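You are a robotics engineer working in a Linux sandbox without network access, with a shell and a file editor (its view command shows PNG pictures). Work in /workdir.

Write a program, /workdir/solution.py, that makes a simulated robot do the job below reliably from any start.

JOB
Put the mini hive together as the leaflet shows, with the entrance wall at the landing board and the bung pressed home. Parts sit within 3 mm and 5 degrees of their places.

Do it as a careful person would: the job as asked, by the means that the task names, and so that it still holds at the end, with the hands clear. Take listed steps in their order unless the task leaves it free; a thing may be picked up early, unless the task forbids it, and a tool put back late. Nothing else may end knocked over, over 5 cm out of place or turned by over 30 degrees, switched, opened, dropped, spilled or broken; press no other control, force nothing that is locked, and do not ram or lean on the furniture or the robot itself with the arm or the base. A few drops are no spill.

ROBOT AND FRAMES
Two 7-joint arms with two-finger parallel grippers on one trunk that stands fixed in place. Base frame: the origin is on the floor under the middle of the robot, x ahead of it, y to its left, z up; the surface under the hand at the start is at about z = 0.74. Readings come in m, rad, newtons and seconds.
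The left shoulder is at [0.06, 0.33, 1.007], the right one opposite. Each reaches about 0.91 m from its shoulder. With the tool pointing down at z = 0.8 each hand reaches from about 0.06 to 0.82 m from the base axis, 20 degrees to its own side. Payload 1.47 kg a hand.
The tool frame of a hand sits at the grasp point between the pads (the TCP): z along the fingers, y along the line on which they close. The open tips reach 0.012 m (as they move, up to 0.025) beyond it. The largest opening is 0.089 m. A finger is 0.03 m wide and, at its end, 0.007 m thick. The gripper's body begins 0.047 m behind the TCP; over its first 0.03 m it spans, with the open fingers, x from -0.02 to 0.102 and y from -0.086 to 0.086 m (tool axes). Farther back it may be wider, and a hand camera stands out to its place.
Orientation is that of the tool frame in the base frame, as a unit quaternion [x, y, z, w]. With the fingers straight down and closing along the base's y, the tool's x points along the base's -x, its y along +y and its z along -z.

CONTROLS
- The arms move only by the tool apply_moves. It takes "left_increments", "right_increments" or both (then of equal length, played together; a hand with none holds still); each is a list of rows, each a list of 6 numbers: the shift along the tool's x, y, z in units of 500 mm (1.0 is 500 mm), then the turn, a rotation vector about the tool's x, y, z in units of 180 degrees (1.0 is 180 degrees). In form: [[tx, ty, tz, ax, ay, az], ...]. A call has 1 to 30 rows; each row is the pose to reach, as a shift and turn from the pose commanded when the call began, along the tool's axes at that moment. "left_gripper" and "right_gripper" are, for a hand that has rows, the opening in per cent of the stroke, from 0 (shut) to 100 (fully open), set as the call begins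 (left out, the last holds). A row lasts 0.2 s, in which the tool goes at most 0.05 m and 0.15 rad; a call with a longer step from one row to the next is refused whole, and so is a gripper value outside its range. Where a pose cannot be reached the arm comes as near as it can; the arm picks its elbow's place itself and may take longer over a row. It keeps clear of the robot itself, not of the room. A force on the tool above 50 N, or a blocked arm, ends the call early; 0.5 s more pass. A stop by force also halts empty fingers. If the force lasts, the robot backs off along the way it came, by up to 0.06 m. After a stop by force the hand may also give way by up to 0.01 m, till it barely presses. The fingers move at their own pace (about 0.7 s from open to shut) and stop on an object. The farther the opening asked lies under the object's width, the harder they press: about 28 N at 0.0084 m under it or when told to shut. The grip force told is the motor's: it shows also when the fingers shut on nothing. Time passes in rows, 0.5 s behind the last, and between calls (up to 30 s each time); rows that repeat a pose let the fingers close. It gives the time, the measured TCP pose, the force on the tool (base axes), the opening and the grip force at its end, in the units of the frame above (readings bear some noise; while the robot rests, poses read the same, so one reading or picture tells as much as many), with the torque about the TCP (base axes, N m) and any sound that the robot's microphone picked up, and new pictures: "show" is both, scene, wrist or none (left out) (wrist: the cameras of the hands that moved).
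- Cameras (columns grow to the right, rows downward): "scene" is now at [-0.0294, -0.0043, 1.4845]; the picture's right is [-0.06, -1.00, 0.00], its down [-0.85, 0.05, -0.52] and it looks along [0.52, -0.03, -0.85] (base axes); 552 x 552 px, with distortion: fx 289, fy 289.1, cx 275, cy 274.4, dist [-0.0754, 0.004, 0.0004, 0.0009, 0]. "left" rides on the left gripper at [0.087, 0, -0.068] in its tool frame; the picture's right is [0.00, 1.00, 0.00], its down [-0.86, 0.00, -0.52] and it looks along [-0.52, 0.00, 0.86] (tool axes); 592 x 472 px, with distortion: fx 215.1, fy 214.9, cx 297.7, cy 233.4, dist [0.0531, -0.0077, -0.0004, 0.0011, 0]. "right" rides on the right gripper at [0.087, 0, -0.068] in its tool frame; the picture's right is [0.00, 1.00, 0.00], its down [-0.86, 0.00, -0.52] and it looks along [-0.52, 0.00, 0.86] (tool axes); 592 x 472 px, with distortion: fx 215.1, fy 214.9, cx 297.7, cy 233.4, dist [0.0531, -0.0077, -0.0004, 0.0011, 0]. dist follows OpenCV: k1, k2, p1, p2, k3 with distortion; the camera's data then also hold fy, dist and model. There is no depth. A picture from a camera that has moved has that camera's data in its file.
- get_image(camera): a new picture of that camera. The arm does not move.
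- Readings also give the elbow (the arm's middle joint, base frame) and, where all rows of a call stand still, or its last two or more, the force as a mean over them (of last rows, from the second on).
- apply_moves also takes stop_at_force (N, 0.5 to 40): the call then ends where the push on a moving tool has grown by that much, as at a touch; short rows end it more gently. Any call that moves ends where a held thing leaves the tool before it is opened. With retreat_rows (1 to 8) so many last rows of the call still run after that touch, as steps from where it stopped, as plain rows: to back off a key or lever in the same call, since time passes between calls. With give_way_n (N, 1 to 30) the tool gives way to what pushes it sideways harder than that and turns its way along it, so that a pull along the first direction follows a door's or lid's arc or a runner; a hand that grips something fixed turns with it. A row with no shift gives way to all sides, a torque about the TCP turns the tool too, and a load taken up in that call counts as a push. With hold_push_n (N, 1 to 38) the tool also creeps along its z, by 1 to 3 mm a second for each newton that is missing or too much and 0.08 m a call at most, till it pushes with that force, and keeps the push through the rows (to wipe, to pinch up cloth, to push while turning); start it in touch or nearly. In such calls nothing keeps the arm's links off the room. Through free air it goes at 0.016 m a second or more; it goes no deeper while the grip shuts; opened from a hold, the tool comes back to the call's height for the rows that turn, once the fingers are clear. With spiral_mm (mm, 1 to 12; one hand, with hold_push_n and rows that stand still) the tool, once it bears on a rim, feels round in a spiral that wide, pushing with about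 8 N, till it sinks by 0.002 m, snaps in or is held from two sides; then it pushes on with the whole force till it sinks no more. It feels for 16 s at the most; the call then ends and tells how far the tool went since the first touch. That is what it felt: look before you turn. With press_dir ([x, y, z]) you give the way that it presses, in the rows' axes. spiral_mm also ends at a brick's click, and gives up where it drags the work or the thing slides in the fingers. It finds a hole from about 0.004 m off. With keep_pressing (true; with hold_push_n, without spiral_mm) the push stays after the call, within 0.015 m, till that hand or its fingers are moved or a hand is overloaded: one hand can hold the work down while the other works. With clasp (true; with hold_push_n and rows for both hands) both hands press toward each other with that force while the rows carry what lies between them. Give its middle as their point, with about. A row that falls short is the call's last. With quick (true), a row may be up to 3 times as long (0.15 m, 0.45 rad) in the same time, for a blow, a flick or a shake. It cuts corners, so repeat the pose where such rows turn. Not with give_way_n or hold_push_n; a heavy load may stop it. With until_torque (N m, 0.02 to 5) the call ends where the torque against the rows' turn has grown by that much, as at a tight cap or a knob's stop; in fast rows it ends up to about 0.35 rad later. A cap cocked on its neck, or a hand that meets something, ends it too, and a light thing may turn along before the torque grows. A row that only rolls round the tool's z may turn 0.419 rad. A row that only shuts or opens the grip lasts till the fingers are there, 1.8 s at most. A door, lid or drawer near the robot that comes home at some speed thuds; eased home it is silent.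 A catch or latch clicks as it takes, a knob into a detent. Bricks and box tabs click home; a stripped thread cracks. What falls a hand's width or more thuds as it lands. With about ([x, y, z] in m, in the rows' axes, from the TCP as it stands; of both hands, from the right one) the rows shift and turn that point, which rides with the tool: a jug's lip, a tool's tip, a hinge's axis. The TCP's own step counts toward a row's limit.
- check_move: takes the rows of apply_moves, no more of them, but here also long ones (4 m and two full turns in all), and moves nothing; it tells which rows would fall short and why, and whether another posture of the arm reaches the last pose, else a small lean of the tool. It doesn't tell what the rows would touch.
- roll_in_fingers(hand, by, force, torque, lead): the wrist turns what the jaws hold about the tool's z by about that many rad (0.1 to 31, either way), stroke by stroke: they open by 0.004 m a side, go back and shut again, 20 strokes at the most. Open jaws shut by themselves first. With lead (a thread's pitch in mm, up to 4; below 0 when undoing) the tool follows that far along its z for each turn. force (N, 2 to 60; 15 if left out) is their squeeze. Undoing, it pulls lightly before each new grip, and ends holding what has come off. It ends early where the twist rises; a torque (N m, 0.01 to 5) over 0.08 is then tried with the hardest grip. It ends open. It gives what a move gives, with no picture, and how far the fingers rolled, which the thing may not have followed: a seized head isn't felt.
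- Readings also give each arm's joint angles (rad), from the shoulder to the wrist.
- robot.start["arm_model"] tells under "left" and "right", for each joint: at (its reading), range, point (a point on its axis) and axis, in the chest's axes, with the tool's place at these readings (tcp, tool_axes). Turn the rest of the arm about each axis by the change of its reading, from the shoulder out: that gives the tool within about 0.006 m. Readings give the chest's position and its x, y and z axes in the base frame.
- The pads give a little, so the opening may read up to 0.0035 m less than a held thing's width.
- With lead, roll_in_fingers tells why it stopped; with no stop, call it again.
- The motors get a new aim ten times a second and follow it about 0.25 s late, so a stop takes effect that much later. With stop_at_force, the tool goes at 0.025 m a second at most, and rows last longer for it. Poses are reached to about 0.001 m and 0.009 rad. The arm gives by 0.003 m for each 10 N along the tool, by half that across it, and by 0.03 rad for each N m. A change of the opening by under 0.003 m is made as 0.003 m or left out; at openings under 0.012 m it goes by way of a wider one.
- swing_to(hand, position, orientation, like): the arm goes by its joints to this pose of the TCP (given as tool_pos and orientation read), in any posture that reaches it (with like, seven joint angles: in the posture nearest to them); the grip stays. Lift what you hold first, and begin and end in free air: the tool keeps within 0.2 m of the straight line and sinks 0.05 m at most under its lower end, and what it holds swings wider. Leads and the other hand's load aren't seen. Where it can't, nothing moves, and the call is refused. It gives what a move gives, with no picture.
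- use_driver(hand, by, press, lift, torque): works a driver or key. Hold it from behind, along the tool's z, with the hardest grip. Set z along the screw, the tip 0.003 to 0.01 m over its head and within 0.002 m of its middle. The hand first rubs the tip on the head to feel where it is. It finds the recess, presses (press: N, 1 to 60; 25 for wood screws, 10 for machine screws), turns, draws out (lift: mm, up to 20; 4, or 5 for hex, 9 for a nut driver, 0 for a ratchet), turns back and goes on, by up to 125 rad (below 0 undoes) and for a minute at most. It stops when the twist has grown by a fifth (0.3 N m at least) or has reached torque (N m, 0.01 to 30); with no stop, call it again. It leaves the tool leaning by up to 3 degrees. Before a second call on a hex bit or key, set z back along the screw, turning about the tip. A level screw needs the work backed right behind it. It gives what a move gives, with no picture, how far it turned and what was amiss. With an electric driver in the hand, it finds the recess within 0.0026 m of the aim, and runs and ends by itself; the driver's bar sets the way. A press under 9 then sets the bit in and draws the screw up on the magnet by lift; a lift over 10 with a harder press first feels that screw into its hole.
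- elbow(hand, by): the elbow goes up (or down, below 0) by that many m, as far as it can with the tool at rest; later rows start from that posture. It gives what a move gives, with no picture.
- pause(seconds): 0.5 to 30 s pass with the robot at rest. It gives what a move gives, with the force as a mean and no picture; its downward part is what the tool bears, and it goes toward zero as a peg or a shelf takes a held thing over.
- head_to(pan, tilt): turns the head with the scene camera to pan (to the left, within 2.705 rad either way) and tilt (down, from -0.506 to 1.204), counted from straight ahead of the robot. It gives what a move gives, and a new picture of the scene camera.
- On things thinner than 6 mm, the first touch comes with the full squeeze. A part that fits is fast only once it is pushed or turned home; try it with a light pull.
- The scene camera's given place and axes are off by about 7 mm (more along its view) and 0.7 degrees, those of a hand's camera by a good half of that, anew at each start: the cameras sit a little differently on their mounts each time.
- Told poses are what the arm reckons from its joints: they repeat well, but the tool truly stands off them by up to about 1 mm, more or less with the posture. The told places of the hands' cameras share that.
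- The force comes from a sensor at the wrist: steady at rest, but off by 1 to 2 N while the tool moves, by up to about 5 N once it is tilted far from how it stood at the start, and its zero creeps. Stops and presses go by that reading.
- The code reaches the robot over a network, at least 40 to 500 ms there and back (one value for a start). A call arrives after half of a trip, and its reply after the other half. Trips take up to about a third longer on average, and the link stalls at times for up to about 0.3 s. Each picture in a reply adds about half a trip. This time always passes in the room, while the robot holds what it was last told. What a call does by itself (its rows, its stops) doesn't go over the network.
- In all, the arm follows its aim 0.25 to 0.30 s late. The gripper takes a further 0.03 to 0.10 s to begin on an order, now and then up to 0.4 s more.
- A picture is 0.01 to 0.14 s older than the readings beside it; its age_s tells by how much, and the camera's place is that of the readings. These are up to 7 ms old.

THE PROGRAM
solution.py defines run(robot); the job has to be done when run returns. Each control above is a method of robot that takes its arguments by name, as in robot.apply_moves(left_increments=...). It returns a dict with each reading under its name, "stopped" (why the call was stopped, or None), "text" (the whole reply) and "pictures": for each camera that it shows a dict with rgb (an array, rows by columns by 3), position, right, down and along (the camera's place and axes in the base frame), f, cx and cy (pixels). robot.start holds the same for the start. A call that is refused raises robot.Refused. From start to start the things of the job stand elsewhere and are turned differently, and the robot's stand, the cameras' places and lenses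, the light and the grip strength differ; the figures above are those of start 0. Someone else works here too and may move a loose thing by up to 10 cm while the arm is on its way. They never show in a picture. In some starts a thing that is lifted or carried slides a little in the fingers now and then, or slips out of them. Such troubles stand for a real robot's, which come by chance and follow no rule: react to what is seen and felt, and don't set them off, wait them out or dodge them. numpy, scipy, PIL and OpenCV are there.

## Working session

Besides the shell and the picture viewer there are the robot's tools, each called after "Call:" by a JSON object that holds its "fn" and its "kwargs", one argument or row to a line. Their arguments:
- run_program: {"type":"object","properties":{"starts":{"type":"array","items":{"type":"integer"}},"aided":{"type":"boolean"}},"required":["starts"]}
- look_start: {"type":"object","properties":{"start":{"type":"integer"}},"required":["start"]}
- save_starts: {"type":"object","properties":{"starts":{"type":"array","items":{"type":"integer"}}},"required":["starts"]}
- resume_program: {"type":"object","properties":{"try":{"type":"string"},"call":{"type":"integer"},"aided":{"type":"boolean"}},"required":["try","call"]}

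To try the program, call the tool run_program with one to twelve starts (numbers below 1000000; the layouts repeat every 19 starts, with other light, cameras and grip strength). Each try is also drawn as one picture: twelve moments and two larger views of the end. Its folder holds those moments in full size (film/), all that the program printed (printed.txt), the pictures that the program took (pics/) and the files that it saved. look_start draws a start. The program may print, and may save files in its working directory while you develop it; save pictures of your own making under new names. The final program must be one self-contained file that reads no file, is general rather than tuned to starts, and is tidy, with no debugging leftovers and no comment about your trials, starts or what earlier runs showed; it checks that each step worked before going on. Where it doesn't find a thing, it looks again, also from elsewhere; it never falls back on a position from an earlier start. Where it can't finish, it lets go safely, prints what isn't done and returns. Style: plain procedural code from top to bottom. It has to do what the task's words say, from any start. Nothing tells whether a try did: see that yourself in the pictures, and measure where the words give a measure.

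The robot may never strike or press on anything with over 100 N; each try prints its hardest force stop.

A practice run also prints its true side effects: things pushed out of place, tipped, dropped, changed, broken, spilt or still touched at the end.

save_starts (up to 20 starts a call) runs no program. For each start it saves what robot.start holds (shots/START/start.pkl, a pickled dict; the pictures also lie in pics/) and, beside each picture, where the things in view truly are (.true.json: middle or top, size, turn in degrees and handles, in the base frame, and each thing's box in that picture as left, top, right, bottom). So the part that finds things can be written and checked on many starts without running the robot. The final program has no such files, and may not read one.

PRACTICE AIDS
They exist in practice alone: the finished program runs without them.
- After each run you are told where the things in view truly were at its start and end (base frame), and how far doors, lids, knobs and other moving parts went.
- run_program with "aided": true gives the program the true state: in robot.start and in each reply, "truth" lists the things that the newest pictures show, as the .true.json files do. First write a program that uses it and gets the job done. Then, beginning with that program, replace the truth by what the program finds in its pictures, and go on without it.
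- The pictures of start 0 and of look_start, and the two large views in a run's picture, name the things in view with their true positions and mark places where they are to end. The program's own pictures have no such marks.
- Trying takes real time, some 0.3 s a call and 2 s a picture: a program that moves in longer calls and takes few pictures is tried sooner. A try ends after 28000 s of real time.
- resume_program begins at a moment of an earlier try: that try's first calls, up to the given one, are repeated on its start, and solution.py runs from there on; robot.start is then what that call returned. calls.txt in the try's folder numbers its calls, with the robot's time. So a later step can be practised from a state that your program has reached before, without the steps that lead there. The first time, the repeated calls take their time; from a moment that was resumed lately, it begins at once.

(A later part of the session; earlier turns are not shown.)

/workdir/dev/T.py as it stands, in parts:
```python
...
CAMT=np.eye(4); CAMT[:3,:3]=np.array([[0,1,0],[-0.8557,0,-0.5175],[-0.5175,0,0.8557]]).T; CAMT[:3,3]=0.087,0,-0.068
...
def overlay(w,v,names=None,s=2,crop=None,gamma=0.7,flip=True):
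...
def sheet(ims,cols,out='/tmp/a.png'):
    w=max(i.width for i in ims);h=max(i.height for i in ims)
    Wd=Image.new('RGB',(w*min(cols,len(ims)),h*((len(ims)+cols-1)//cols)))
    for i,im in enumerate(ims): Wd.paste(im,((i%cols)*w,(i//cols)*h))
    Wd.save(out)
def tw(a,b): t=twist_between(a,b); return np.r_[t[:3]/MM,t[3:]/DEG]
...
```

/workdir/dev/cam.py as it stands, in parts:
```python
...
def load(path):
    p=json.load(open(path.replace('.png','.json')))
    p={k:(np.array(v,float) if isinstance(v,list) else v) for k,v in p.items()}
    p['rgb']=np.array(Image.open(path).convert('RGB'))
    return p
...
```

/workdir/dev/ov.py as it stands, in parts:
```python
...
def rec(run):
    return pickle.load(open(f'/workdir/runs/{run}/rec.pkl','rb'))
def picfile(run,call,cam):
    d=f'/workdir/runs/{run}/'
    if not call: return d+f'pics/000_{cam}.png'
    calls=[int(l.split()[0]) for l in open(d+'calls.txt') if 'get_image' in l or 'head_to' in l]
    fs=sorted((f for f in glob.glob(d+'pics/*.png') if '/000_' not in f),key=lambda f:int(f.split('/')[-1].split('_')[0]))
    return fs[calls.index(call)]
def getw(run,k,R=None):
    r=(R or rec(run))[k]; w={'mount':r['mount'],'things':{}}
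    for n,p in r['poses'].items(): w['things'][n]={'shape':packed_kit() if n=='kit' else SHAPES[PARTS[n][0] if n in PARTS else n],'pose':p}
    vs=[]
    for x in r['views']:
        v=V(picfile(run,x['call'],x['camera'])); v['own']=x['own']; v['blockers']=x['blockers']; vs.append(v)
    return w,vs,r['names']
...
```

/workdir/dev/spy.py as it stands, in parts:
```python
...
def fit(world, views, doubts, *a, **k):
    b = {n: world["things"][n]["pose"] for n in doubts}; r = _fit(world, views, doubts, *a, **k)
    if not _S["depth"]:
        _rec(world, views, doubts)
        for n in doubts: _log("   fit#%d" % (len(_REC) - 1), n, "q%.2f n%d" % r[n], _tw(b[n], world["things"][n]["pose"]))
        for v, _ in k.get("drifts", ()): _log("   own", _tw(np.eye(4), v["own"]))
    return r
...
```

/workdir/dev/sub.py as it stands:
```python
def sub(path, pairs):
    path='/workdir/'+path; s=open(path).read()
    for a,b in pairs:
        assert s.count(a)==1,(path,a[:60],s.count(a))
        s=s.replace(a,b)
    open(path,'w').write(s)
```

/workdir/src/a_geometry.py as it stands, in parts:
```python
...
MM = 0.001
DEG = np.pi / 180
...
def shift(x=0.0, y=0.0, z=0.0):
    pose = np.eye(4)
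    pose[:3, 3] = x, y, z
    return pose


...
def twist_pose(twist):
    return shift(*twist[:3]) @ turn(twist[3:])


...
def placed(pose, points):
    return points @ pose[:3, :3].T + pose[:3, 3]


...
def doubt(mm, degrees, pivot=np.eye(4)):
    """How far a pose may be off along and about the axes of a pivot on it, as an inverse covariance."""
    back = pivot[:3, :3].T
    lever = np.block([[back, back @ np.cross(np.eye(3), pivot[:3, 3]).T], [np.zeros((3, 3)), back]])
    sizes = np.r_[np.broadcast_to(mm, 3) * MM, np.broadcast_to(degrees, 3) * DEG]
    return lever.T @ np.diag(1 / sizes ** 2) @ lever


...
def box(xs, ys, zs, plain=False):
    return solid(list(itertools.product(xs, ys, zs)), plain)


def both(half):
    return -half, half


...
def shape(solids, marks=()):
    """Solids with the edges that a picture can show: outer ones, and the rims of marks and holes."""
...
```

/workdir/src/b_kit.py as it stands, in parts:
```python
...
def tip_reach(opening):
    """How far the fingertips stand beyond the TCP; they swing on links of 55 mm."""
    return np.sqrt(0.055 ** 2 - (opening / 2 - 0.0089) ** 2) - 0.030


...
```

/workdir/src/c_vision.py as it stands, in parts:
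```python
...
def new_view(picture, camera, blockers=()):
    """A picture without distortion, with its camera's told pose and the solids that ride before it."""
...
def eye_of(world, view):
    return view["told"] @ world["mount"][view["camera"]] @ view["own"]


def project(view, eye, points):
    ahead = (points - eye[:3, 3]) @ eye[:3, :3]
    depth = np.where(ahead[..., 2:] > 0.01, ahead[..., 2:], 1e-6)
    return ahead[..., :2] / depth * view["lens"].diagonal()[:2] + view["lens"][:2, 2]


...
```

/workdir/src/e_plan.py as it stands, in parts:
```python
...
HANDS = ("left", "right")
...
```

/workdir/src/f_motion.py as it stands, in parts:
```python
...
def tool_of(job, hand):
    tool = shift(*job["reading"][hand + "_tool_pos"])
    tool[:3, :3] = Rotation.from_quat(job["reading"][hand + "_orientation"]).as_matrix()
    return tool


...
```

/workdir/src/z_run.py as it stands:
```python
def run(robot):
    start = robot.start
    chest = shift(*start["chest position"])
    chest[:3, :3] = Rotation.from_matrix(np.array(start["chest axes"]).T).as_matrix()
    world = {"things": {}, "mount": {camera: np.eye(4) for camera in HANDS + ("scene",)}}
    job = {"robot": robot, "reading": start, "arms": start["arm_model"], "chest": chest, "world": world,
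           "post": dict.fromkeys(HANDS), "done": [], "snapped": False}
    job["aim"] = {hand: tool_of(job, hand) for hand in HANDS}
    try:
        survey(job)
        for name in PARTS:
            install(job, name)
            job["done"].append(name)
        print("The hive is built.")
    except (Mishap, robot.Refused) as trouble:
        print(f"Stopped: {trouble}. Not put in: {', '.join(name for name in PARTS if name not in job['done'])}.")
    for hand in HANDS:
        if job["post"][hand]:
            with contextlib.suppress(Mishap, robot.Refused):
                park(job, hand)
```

View /tmp/a.png

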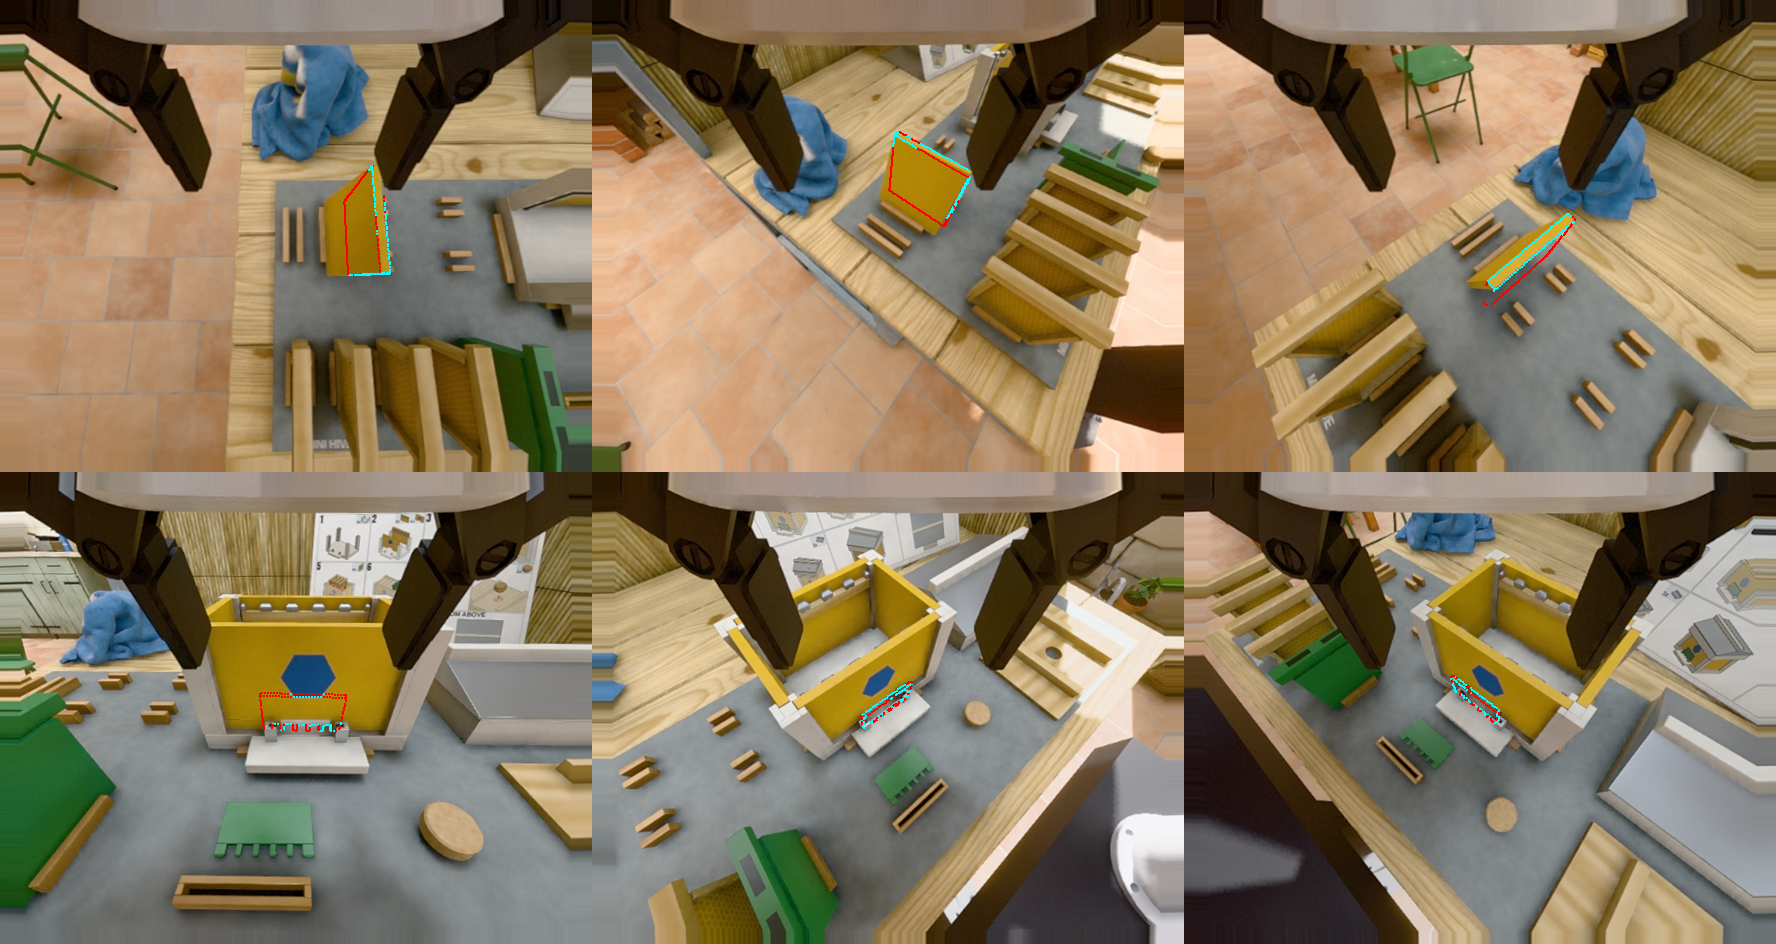

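```bash
cd /workdir/dev; sed -n '/STATE 1 /,$p' ../runs/015_start1/log.txt | cut -c1-150 | head -32; sed -n '/STATE 3 /,/STATE 4/p' ../runs/015_start16/log.txt | cut -c1-150 | head -24
```

```text
  53    90 ==== STATE 1 plain long wall
  54    92 PLAN plain long wall left cost 1.7 lean 24 x [-0.  -0.9  0.4] tcp [-4. 10. 98.]
  56    95    fit#67 plain long wall q0.98 n91 [-0.8 0.3 -0.4 | -0.00 -0.00 0.01]
  58    96    fit#68 plain long wall q0.96 n143 [0.3 0.3 -0.2 | 0.01 0.00 0.02]
  60   100    lower free left -0.4 step 5 F [0.0, -0.2, 0.2] M [0.04, 0.01, 0.0]
  61   101    fingers 0.0 -> 18.1 F [0.5, -0.2, 0.5]
  66   107    fit#69 hive floor q0.91 n152 [-0.3 0.6 0.1 | -0.01 -0.00 0.09]
  66   107    fit#70 hive floor q0.86 n366 [0.0 -0.0 0.0 | -0.00 0.00 0.00]
  66   107    own [0.3 -0.2 0.1 | -0.05 0.08 0.11]
  66   107    search#71 plain long wall q0.32 n250 [ 552.3 -206.4  890.1] yaw -0.0 tilt 7.5 0.4s
  66   107    fit#72 plain long wall q0.37 n231 [-0.5 0.3 0.3 | -0.01 -0.02 -0.00]
  66   107 MISHAP the plain long wall sits askew in the fingers
  69   121    lower TOUCH left 2.2 step 4 F [0.0, 0.1, 0.4] M [-0.15, 0.06, -0.05]
  70   122    fingers 22.6 -> 22.5 F [0.4, 0.0, 0.1]
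  78   142    swing left
  80   148    swing left
  81   148    search#73 plain long wall q0.79 n280 [549.4  36.1 749.6] yaw -179.8 tilt 0.8 1.6s
  83   153    fingers 0.0 -> 0.0 F [-0.1, -1.2, -0.3]
  83   153 PLAN plain long wall left None
  85   158 PLAN plain long wall right None
  86   161 PLAN plain long wall left None
  86   161 MISHAP the plain long wall is out of reach
  87   162 real 224 s, cpu 23 s
 116   224 ==== STATE 3 second short wall
 117   227 PLAN second short wall left cost 1.8 lean 0 x [ 1. -0.  0.] tcp [ 0.  0. 96.]
 120   233    fit#95 second short wall q0.98 n46 [0.4 -1.3 -0.2 | 0.00 -0.00 -0.08]
 122   235    fit#96 second short wall q0.96 n73 [-0.1 0.4 -0.3 | 0.00 -0.01 0.07]
 124   240    lower free left -0.5 step 5 F [-0.1, -0.2, 0.0] M [0.03, -0.03, -0.01]
 125   242    fingers 0.0 -> 9.9 F [-0.1, 0.7, -0.2]
 130   249    fit#97 hive floor q0.85 n236 [1.1 -0.2 1.0 | 0.01 0.00 0.07]
 130   249    fit#98 hive floor q0.74 n306 [-0.0 0.0 -0.0 | 0.00 -0.00 -0.00]
 130   249    own [-0.1 1.3 0.0 | -0.11 -0.01 -0.06]
 130   249    search#99 second short wall q0.37 n163 [592.1 -61.4 900.4] yaw -0.0 tilt 3.7 0.5s
 130   249    fit#100 second short wall q0.45 n162 [0.5 -0.7 0.6 | -0.00 -0.08 -0.03]
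 130   249 MISHAP the second short wall sits askew in the fingers
 133   266    lower TOUCH left 2.1 step 4 F [-0.9, 0.2, 1.0] M [0.08, -0.09, -0.02]
 134   267    fingers 14.5 -> 14.1 F [-0.5, -0.5, 0.0]
 145   295    swing left
 146   295    search#101 second short wall q0.86 n192 [609.9 261.  750.4] yaw 0.1 tilt 0.1 1.2s
 148   303    fingers 0.0 -> 0.0 F [-0.2, 0.2, 0.2]
 148   303 PLAN second short wall left cost 0.8 lean 12 x [1.  0.  0.2] tcp [-5.  0. 99.]
 150   309    fit#102 second short wall q0.99 n46 [-0.6 -0.4 -0.1 | 0.00 -0.00 -0.09]
 152   311    fit#103 second short wall q0.98 n66 [-0.4 -0.1 -0.5 | 0.00 -0.01 0.01]
 154   316    lower free left 1.2 step 5 F [-0.3, -0.5, 0.1] M [0.08, -0.04, 0.0]
 155   318    fingers 0.0 -> 9.9 F [0.1, 1.8, -0.1]
 160   325    fit#104 hive floor q0.88 n137 [-0.4 -0.1 -0.2 | 0.00 0.04 0.02]
 160   325    fit#105 hive floor q0.74 n307 [-0.0 0.0 -0.0 | 0.00 -0.00 -0.00]
```

```bash
cd /workdir/dev; python3 - <<'E'
import sys,re; sys.path.insert(0,'/workdir/dev')
from ov import *
ims=[]
for run,k,nm in (('015_start1',72,'plain long wall'),('015_start16',100,'short wall')):
    R=rec(run); w,vs,n=getw(run,k,R)
    for v in vs: ims.append(overlay(w,v,n,s=1))
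    print(w['things'][n[0]]['pose'][:3,3]*1e3+(0,0,52.5),[(t['name'],t['centre'],t['tilt'],t['yaw']) for t in R[k]['truth'] if t['name']==nm])
sheet(ims,2)
E
```

```text
[ 552.06 -199.96  950.96] [('plain long wall', [0.547, -0.201, 0.95], 0, 90.0)]
[589.26 -60.95 949.8 ] [('short wall', [0.59, -0.06, 0.949], 0, -90.0), ('short wall', [0.591, -0.243, 0.824], 0, -90.0)]
```

View /tmp/a.png

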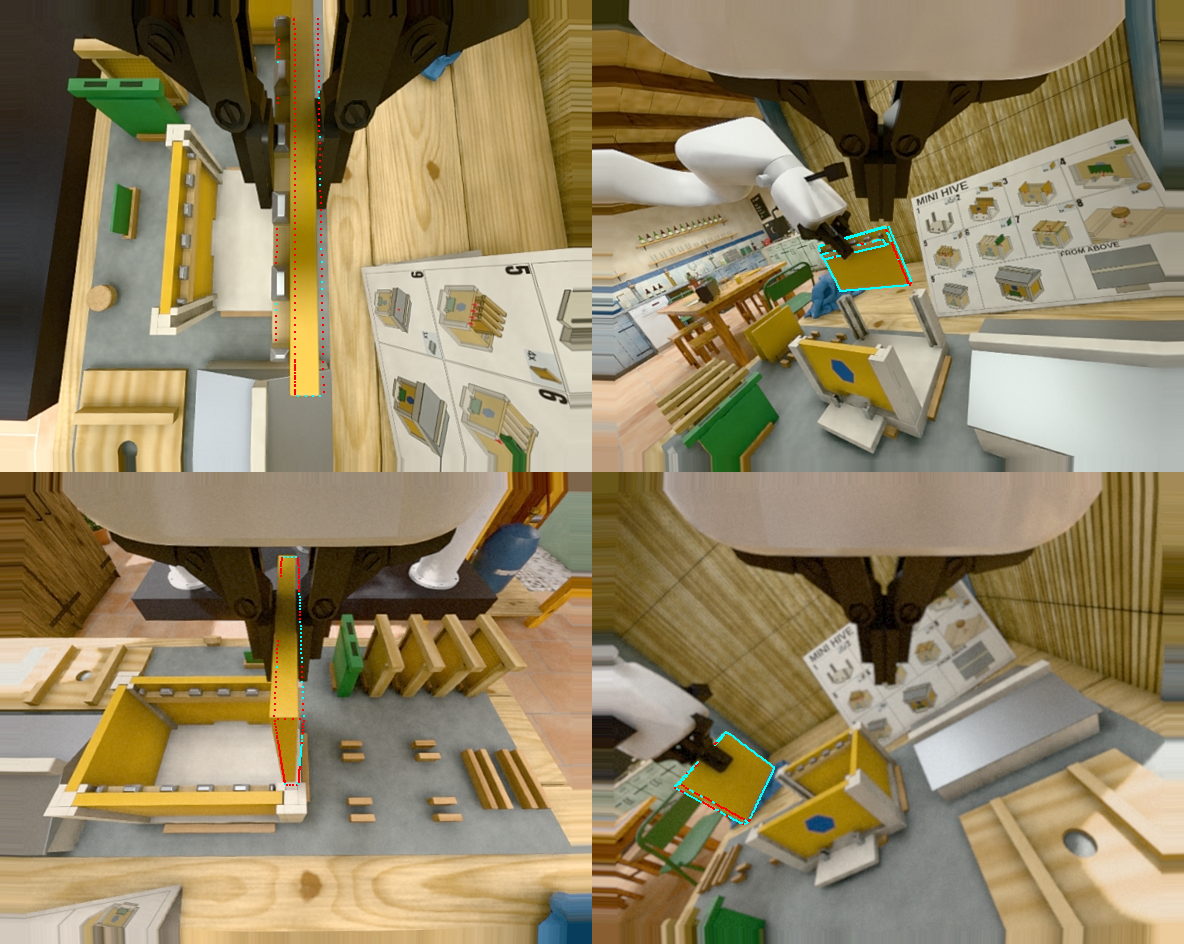

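```bash
cd /workdir/dev; python3 - <<'E'
import sys,re; sys.path.insert(0,'/workdir/dev')
from ov import *
ims=[]
R=rec('015_start1'); k=67
w,vs,n=getw('015_start1',k,R); v=vs[0]
tool=v['told']@np.linalg.inv(CAMT); v['blockers']=[]
sol=[box(both(15),(s*44.4,s*51.4),(tip_reach(0.0888)/MM-40,tip_reach(0.0888)/MM)) for s in (-1,1)]
w2={'mount':w['mount'],'things':{'f':{'shape':shape(sol),'pose':tool}}}
ims.append(overlay(w2,v,['f'],s=4,crop=(140,230,460,400),gamma=0.45))
k=70; w,vs,n=getw('015_start1',k,R); v=vs[0]
tool=v['told']@np.linalg.inv(CAMT); v['blockers']=[]
sol=[box(both(15),(s*0,s*7),(tip_reach(0)/MM-40,tip_reach(0)/MM)) for s in (-1,1)]
w2={'mount':w['mount'],'things':{'f':{'shape':shape(sol),'pose':tool}}}
ims.append(overlay(w2,v,['f'],s=4,crop=(140,230,460,400),gamma=0.45))
sheet(ims,1)
E
```

```text
(no output)
```

View /tmp/a.png

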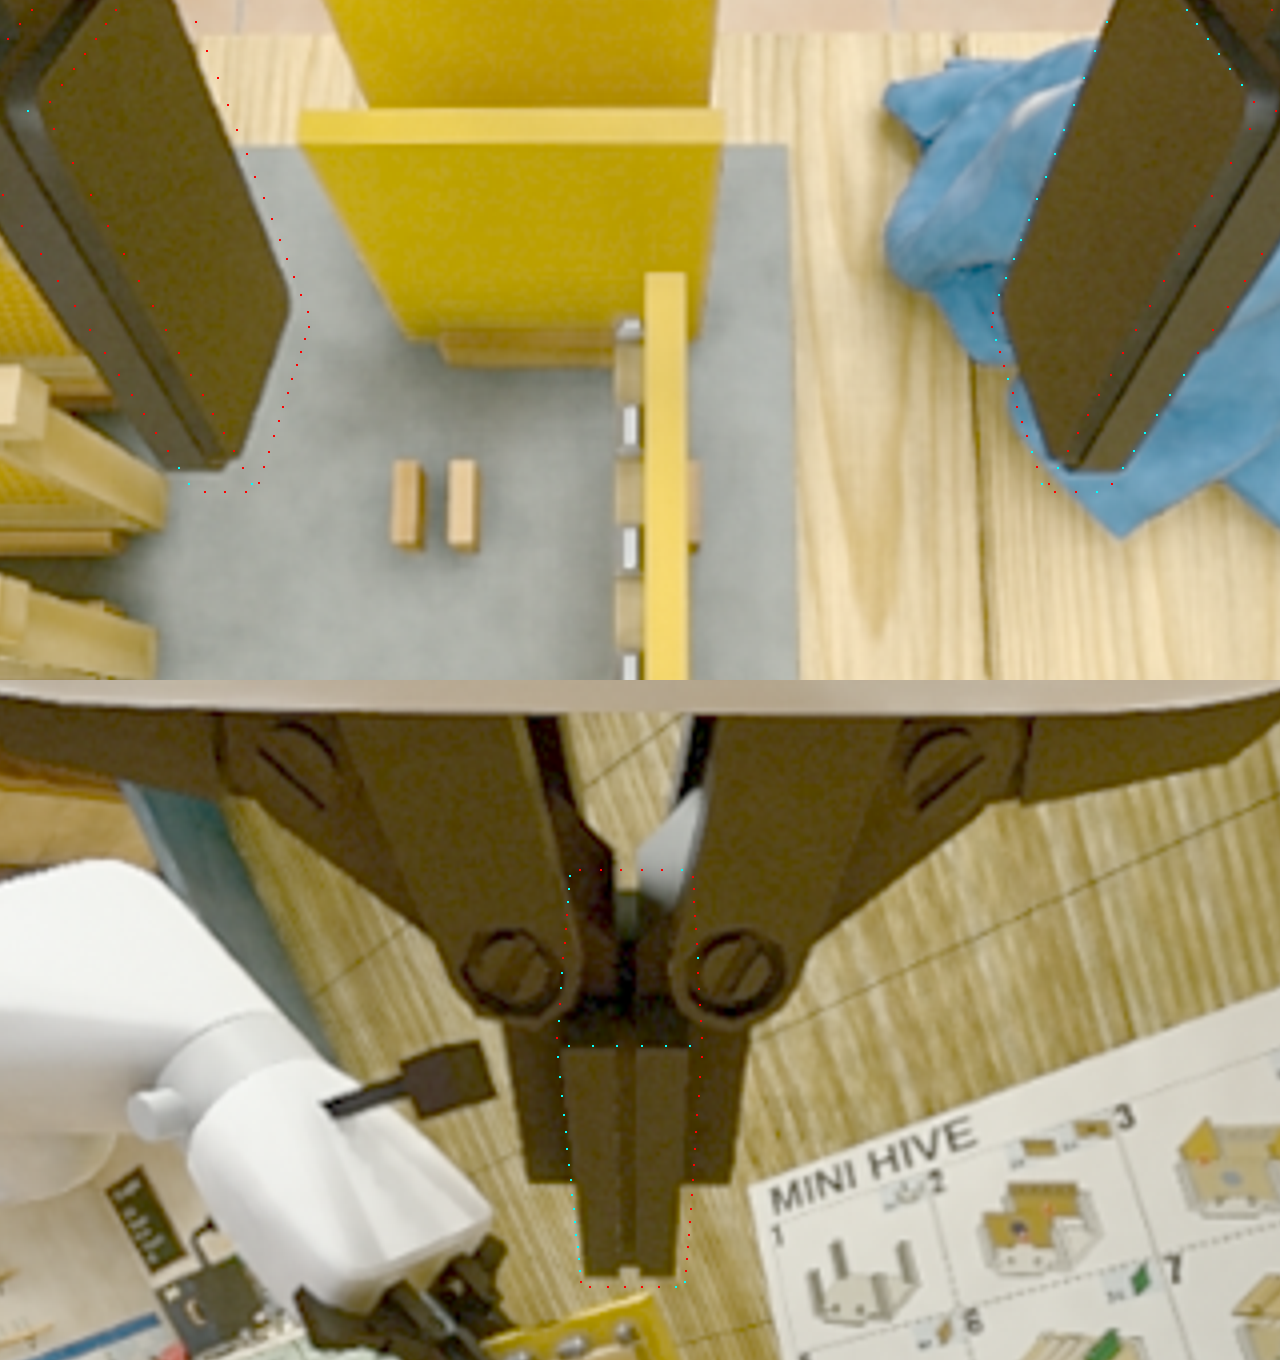

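```bash
cd /workdir/dev; cat > pads.py <<'E'
from ov import *
FAR=shift(z=-5)
def pad(s,h,a,tip,c=2.5):
    outline=[(-a,s*h,tip-36),(-a,s*h,tip-c),(-a+c,s*h,tip),(a-c,s*h,tip),(a,s*h,tip-c),(a,s*h,tip-36)]
    return shape([box(both(a),(s*h,s*(h+6)),(tip-36,tip),plain=True)],[(outline,-s*Y)])
def twins(vs): return [{**v,'told':FAR@CAMT,'own':np.eye(4),'blockers':[]} for v in vs]
if __name__=='__main__':
  h,a,tip=map(float,sys.argv[1:4]); out=[]
  for d in sorted(glob.glob('/workdir/runs/01[45]*')):
    run=d.split('/')[-1]; R=rec(run); k=[i for i,r in enumerate(R) if r['names']==['kit'] and len(r['views'])>4][0]
    w,vs,n=getw(run,k,R)
    for hand in HANDS:
        V4=twins([v for v in vs if v['camera']==hand])
        w2={'mount':w['mount'],'things':{s:{'shape':pad(s,h,a,tip),'pose':FAR.copy()} for s in (-1,1)}}
        r=fit(w2,V4,{s:doubt((3,3,3),0.01) for s in (-1,1)},(8,5,3,3))
        t=[tw(FAR,w2['things'][s]['pose'])[:3] for s in (-1,1)]; out.append(np.r_[(t[0]+t[1])/2,(t[1][1]-t[0][1])/2,r[-1][0],r[1][0]])
        if len(sys.argv)>4: print(run,hand,out[-1])
  out=np.array(out); print('mean',out.mean(0),'sd',out.std(0))
  ims=[overlay(w2,V4[0],[-1,1],s=4,crop=(140,230,460,400),gamma=0.45)]; sheet(ims,1)
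E
python3 - <<'E'
import sys; sys.path.insert(0,'/workdir/dev')
from T import *
st=pickle.load(open('/workdir/shots/3/start.pkl','rb')); 
for h in HANDS:
    v=new_view(st['pictures'][h],h); print(tw(CAMT,np.linalg.inv(tool_of({'reading':st},h))@v['told']))
E
python3 pads.py 44.4 15 12 v
```

```text
[-0.05 -0.4   0.72  0.11 -0.05 -0.08]
[ 0.37  0.05 -0.09  0.03 -0.04  0.04]
014_start0 left [-1.46  0.49 -0.55  1.17  0.73  0.71]
014_start0 right [ 3.64 -0.33 -4.17 -0.91  0.66  0.66]
014_start10 left [-0.73  1.   -1.9   0.74  0.64  0.7 ]
014_start10 right [ 1.24  1.56 -1.99  0.03  0.68  0.68]
014_start14 left [-2.86  0.11 -1.13  1.59  0.62  0.7 ]
014_start14 right [-1.11  0.39 -1.74  1.    0.77  0.8 ]
014_start2 left [ 0.29  1.91 -2.18  0.45  0.67  0.69]
014_start2 right [ 1.38  0.72 -2.99 -0.36  0.72  0.81]
014_start5 left [-0.9   0.29 -3.24  0.85  0.72  0.74]
014_start5 right [ 0.82  1.7  -1.46  0.12  0.69  0.7 ]
014_start8 left [-0.59  1.01 -1.18  0.7   0.69  0.76]
014_start8 right [ 0.51  1.58 -1.77  0.12  0.71  0.7 ]
015_start1 left [-1.4   0.43 -1.6   1.18  0.72  0.73]
015_start1 right [-1.69 -0.06 -2.3   1.07  0.78  0.7 ]
015_start11 left [-1.77  0.15 -0.44  1.37  0.71  0.77]
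015_start11 right [-0.25  1.39 -2.15  0.38  0.66  0.71]
015_start12 left [-1.51  0.01  0.27  1.57  0.68  0.66]
015_start12 right [-0.2   1.76 -1.09  0.41  0.71  0.72]
015_start13 left [-1.57 -0.03 -0.58  1.23  0.66  0.69]
015_start13 right [ 1.66  1.35 -1.94 -0.2   0.7   0.69]
015_start16 left [-1.06  0.76 -2.13  0.91  0.74  0.75]
015_start16 right [ 1.45  0.42 -3.64 -0.3   0.65  0.67]
015_start18 left [-2.46 -0.2  -0.39  1.31  0.66  0.71]
015_start18 right [-1.17  0.46  0.04  1.28  0.68  0.73]
015_start19 left [-1.24 -0.47 -0.46  1.12  0.72  0.69]
015_start19 right [ 3.67  0.99 -2.61 -0.95  0.65  0.65]
015_start3 left [-0.51  1.41 -1.92  0.56  0.68  0.73]
015_start3 right [-1.29 -0.06 -2.37  0.91  0.7   0.76]
015_start4 left [ 1.23  1.37 -4.24 -0.21  0.69  0.76]
015_start4 right [ 1.92  1.06 -3.42 -0.54  0.71  0.7 ]
015_start6 left [-2.06 -0.29  0.12  1.51  0.69  0.7 ]
015_start6 right [-1.66  0.39  0.25  1.22  0.7   0.74]
015_start7 left [-2.    0.39 -0.83  1.43  0.64  0.68]
015_start7 right [-1.76 -0.23 -0.03  1.23  0.58  0.68]
015_start9 left [-1.29  0.45 -1.53  1.16  0.71  0.74]
015_start9 right [-2.    0.67 -0.61  1.35  0.7   0.67]
mean [-0.46  0.63 -1.61  0.68  0.69  0.71] sd [1.59 0.66 1.21 0.71 0.04 0.04]
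```

```bash
cd /workdir/dev; python3 - <<'E'
from sub import sub
sub('dev/pads.py',[("'told':FAR@CAMT","'told':FAR@np.linalg.inv(v['blockers'][HANDS.index(v['camera'])][1])@v['told']"),("doubt((3,3,3),0.01)","doubt((3,3,0.05),0.01)")])
E
python3 pads.py 44.4 15 12 v | awk '{printf "%s%s", $0, (NR%2?"   ":"\n")}' | cut -c1-170
```

```text
014_start0 left [-1.34  0.8   0.    0.91  0.47  0.63]   014_start0 right [-1.75  0.59  0.    1.4   0.43  0.49]
014_start10 left [-1.83  0.49  0.    1.18  0.51  0.66]   014_start10 right [-1.12  0.45 -0.    1.2   0.4   0.49]
014_start14 left [-2.21  0.42  0.    1.45  0.6   0.49]   014_start14 right [-1.41  0.7   0.01  0.83  0.6   0.65]
014_start2 left [-0.57  0.23 -0.    0.93  0.44  0.44]   014_start2 right [-0.58 -0.25 -0.    0.8   0.56  0.63]
014_start5 left [-1.47  0.11  0.    1.1   0.58  0.59]   014_start5 right [-1.91 -0.22  0.    1.02  0.58  0.46]
014_start8 left [-1.33 -0.35  0.    0.64  0.55  0.58]   014_start8 right [-2.41 -0.54  0.    1.34  0.52  0.54]
015_start1 left [-2.08  0.01 -0.    1.5   0.54  0.46]   015_start1 right [-0.78  0.45  0.    1.16  0.48  0.47]
015_start11 left [-1.72  0.41 -0.    0.92  0.47  0.59]   015_start11 right [-1.65  1.03  0.    1.03  0.5   0.45]
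015_start12 left [-1.86 -0.44  0.    1.14  0.47  0.53]   015_start12 right [-1.6   0.55  0.    0.88  0.53  0.53]
015_start13 left [-2.1   0.31 -0.    1.21  0.61  0.5 ]   015_start13 right [-2.13  0.56 -0.    1.14  0.55  0.46]
015_start16 left [-1.37 -0.22  0.    1.07  0.62  0.61]   015_start16 right [-2.67 -0.29 -0.    1.93  0.38  0.42]
015_start18 left [-1.3  -0.31 -0.01  0.68  0.52  0.57]   015_start18 right [-0.48 -0.19 -0.    0.58  0.39  0.38]
015_start19 left [-1.45  0.03 -0.    0.65  0.52  0.49]   015_start19 right [-2.62  0.9  -0.01  1.28  0.38  0.38]
015_start3 left [-0.74  0.17 -0.01  0.85  0.46  0.48]   015_start3 right [-0.7   0.15  0.    1.18  0.46  0.52]
015_start4 left [-1.35 -0.46  0.    1.    0.53  0.5 ]   015_start4 right [-1.66  0.06 -0.01  1.6   0.35  0.42]
015_start6 left [-2.37 -0.45 -0.    1.17  0.46  0.46]   015_start6 right [-1.89 -0.13  0.    1.05  0.57  0.49]
015_start7 left [-1.78  0.05  0.    1.21  0.47  0.54]   015_start7 right [-1.71 -0.94  0.    0.92  0.44  0.4 ]
015_start9 left [-1.52 -0.3  -0.    1.01  0.58  0.62]   015_start9 right [-1.87 -0.11  0.    1.3   0.5   0.55]
mean [-1.59  0.09 -0.    1.09  0.5   0.51] sd [0.56 0.45 0.   0.28 0.07 0.07]   
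```

View /tmp/a.png

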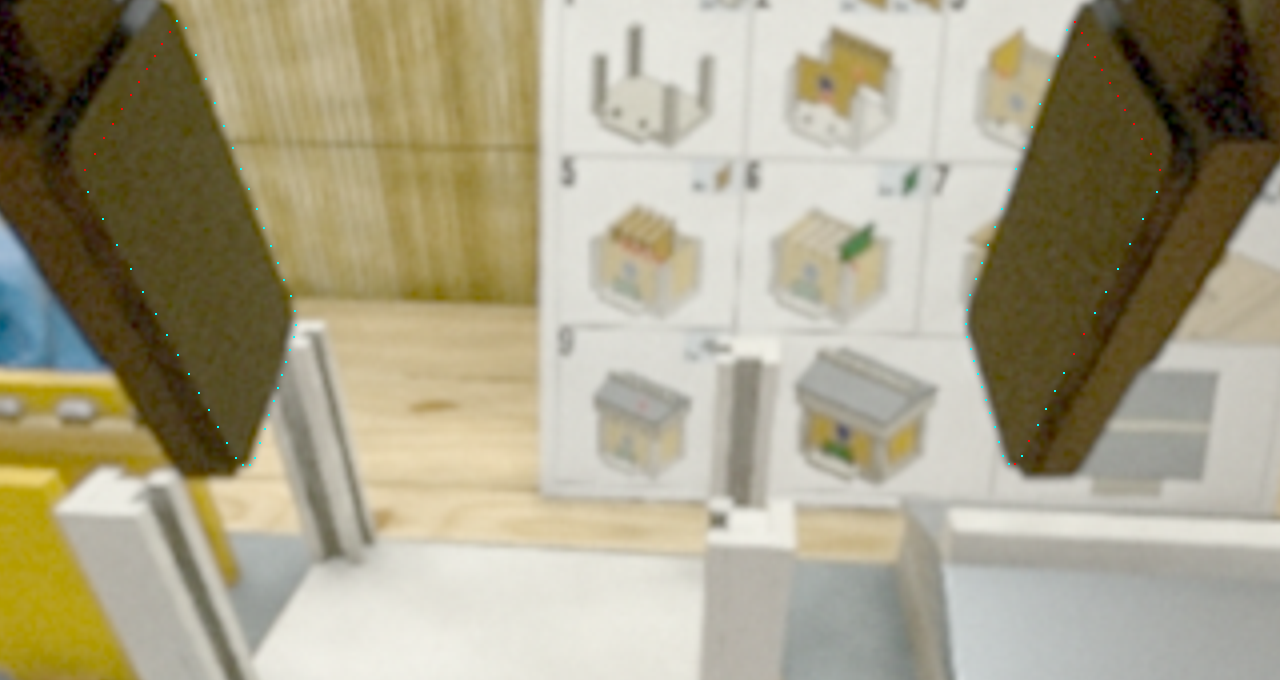

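```bash
cd /workdir/dev; python3 - <<'E'
import sys,re; sys.path.insert(0,'/workdir/dev')
from ov import *
ims=[]
for run,k,h in (('015_start1',72,9),('015_start16',100,5),('015_start16',107,5)):
    R=rec(run); w,vs,n=getw(run,k,R); v=vs[0]; tool=v['blockers'][HANDS.index(v['camera'])][1]
    im=(255*(v['image']/255)**0.45).astype(np.uint8); s=4
    I=Image.fromarray(im).resize((592*s,472*s),Image.BICUBIC); d=ImageDraw.Draw(I); tip=tip_reach(2*h*MM)/MM
    for y,c in ((0,'red'),(h,'cyan'),(-h,'cyan'),(h+7,'lime'),(-h-7,'lime')):
        P=np.array([(15,y,tip-z) for z in range(0,70,2)])*MM; uv=(project(v,eye_of(w,v),placed(tool,P))+0.5)*s-0.5
        for x,y in uv: d.rectangle([x-1,y-1,x+1,y+1],fill=c)
    ims.append(I.crop([c*s for c in (240,220,360,440)]).rotate(180)); print(n)
sheet(ims,3)
E
```

```text
['plain long wall']
['second short wall']
['second short wall']
```

View /tmp/a.png

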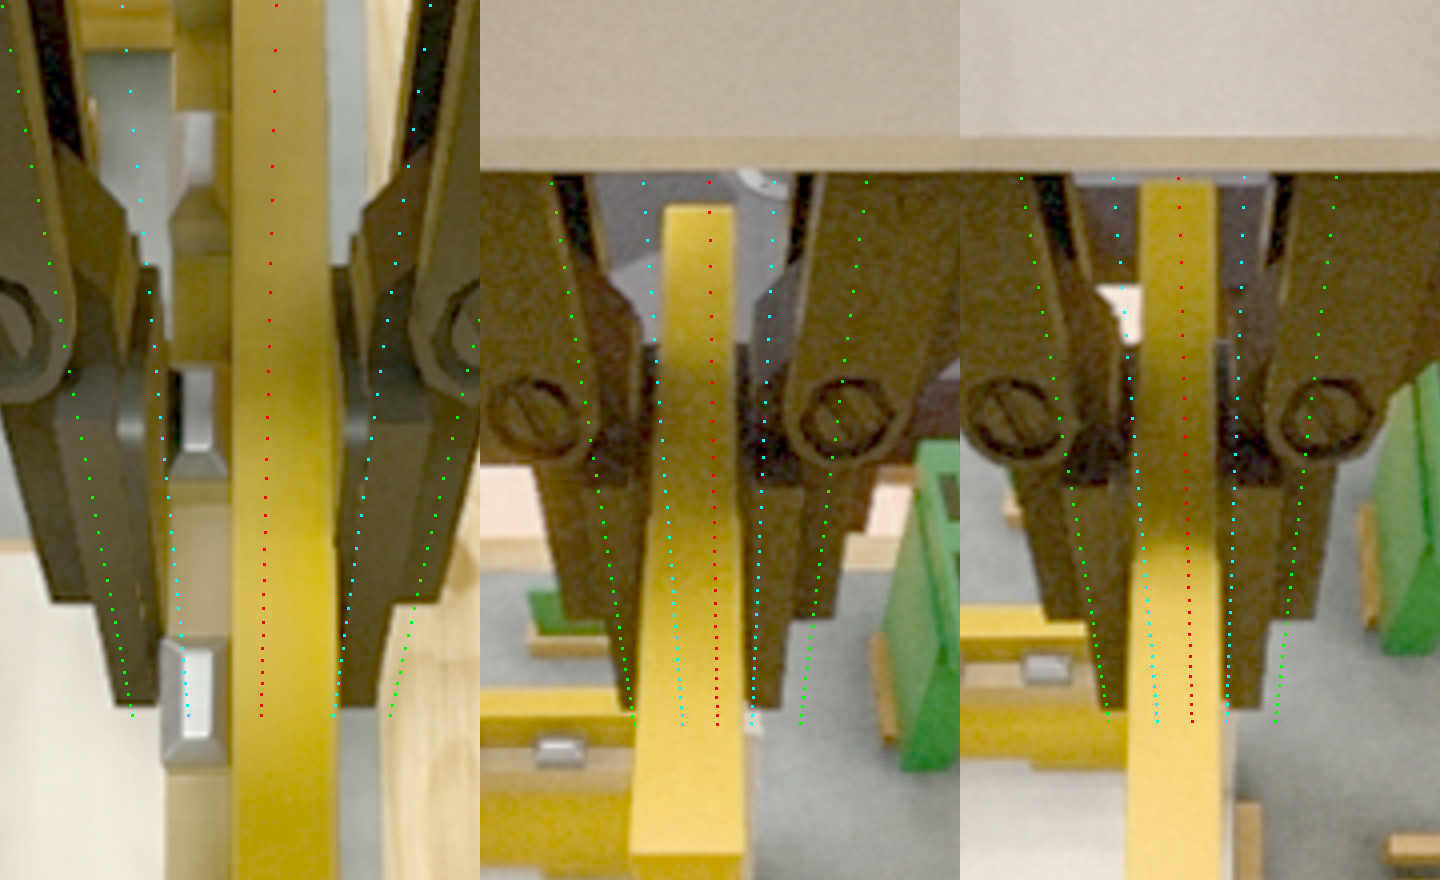

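```bash
cd /workdir/dev; python3 - <<'E'
import sys,re; sys.path.insert(0,'/workdir/dev')
from ov import *
for run in ('015_start1','015_start16'):
    R=rec(run); seen=set(); d=f'/workdir/runs/{run}/'; ref={}; rows=[]
    for k,r in enumerate(R[:115]):
        for x in r['views']:
            if x['call'] in seen or not x['call'] or x['camera']=='scene': continue
            seen.add(x['call']); j=json.load(open(picfile(run,x['call'],x['camera'])[:-4]+'.json'))
            told=shift(*j['position']); told[:3,:3]=Rotation.from_matrix(np.array([j['right'],j['down'],j['along']]).T).as_matrix()
            tool=x['blockers'][HANDS.index(x['camera'])][1]; rel=np.linalg.inv(tool)@told
            if x['camera']=='left': rows.append((k,r['names'][0],rel))
    med=np.median([tw(CAMT,r[2]) for r in rows],0); ref=CAMT@twist_pose(med*np.repeat((MM,DEG),3))
    print(run,med)
    for k,n,rel in rows: print('  ',k,n,tw(np.eye(4),rel@np.linalg.inv(ref)))
print(j)
E
grep -m2 -A0 get_image ../runs/015_start1/calls.txt
```

```text
015_start1 [ 0.36 -0.58  1.01  0.05 -0.03 -0.01]
   5 kit [ 0.1  -1.07 -0.2  -0.04 -0.07  0.07]
   6 kit [-0.51 -1.   -0.17 -0.04 -0.09  0.06]
   7 kit [ 0.19 -0.63 -0.16 -0.05  0.05  0.06]
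   8 kit [-0.24  0.67  0.38 -0.03  0.04  0.13]
   54 entrance wall [ 0.23  0.07  0.13  0.13  0.   -0.13]
   55 entrance wall [ 0.22  0.31 -0.3   0.04 -0.01  0.08]
   56 hive floor [ 0.11  0.33  0.98 -0.04  0.06  0.07]
   60 hive floor [-0.26  0.03 -0.07 -0.    0.09 -0.05]
   64 hive floor [ 0.38  0.33  0.08  0.03 -0.06 -0.05]
   67 plain long wall [-1.32  0.   -0.38  0.11 -0.06 -0.09]
   68 plain long wall [ 0.18  0.19 -0.1   0.01  0.03 -0.01]
   69 hive floor [-0.09  1.04  0.35 -0.05  0.15  0.04]
   73 plain long wall [-0.5  -1.39 -1.04  0.07 -0.14  0.04]
   73 plain long wall [-1.01 -1.37 -0.5   0.11 -0.08  0.03]
   73 plain long wall [ 0.52 -0.36 -0.33  0.02  0.03 -0.08]
015_start16 [ 0.54 -0.21  0.98  0.02  0.05 -0.  ]
   7 kit [ 0.01 -1.35 -0.28  0.15 -0.03 -0.07]
   8 kit [ 0.38 -1.28  0.22  0.14  0.14  0.06]
   9 kit [ 0.56 -1.25  0.11  0.12  0.13 -0.05]
   10 kit [ 0.5   0.77  0.71 -0.11  0.06  0.16]
   56 entrance wall [ 1.03  0.33  0.44  0.05 -0.01  0.04]
   57 entrance wall [ 0.78  0.4   0.45 -0.02  0.04  0.04]
   58 hive floor [ 1.28  0.96  0.45 -0.06  0.21  0.11]
   62 hive floor [ 0.32 -0.05  0.27  0.03  0.14 -0.04]
   66 hive floor [ 0.55 -0.04  0.35 -0.    0.09 -0.04]
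   69 plain long wall [ 0.38  0.01  0.51  0.07  0.04 -0.12]
   70 plain long wall [ 0.33 -0.14  0.18 -0.01  0.15 -0.03]
   71 hive floor [ 1.53  0.68  0.87 -0.1   0.14  0.06]
   75 hive floor [ 0.34 -0.37 -0.07  0.01  0.05 -0.1 ]
   79 hive floor [ 0.32 -0.1   0.48  0.08  0.05 -0.11]
   82 first short wall [-0.87  0.43 -0.45  0.06 -0.08  0.03]
   83 first short wall [-0.93  0.46 -0.57 -0.09 -0.12 -0.04]
   84 hive floor [-0.93  0.14 -0.99 -0.01 -0.08  0.03]
   88 hive floor [-0.65  0.02 -0.67  0.02 -0.08  0.02]
   92 hive floor [-0.95 -0.03 -0.49 -0.1  -0.05  0.02]
   95 second short wall [-0.54  0.55  0.09 -0.04 -0.09 -0.  ]
   96 second short wall [-0.59  0.79 -0.12 -0.01 -0.07  0.06]
   97 hive floor [-1.1   1.07 -0.04 -0.06 -0.08  0.11]
   101 second short wall [ 0.04 -1.47  0.07  0.1  -0.01  0.09]
   101 second short wall [-0.14 -1.69 -0.26  0.09  0.03  0.02]
   101 second short wall [ 0.99 -0.8   0.83  0.04  0.07 -0.08]
   102 second short wall [-0.41 -0.6  -0.06 -0.06 -0.16 -0.04]
   103 second short wall [-0.36  0.64 -0.7  -0.08  0.01  0.05]
   104 hive floor [-0.85  0.37  0.21 -0.08 -0.04 -0.13]
   108 hive floor [-0.57 -0.12 -0.38  0.04 -0.09 -0.1 ]
   112 hive floor [-0.74  0.22 -0.07 -0.02 -0.05 -0.01]
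{'position': [0.3302, -0.3866, 1.0525], 'right': [0.0848, 0.8471, 0.5248], 'down': [0.5063, -0.4903, 0.7094], 'along': [0.8582, 0.2055, -0.4704], 'f': 215.1, 'cx': 297.7, 'cy': 233.4, 'fy': 214.9, 'dist': [0.0531, -0.0077, -0.0004, 0.0011, 0], 'model': 'radial', 'age_s': 0.11}
3 6.7 s get_image
--
5 9.4 s get_image
```

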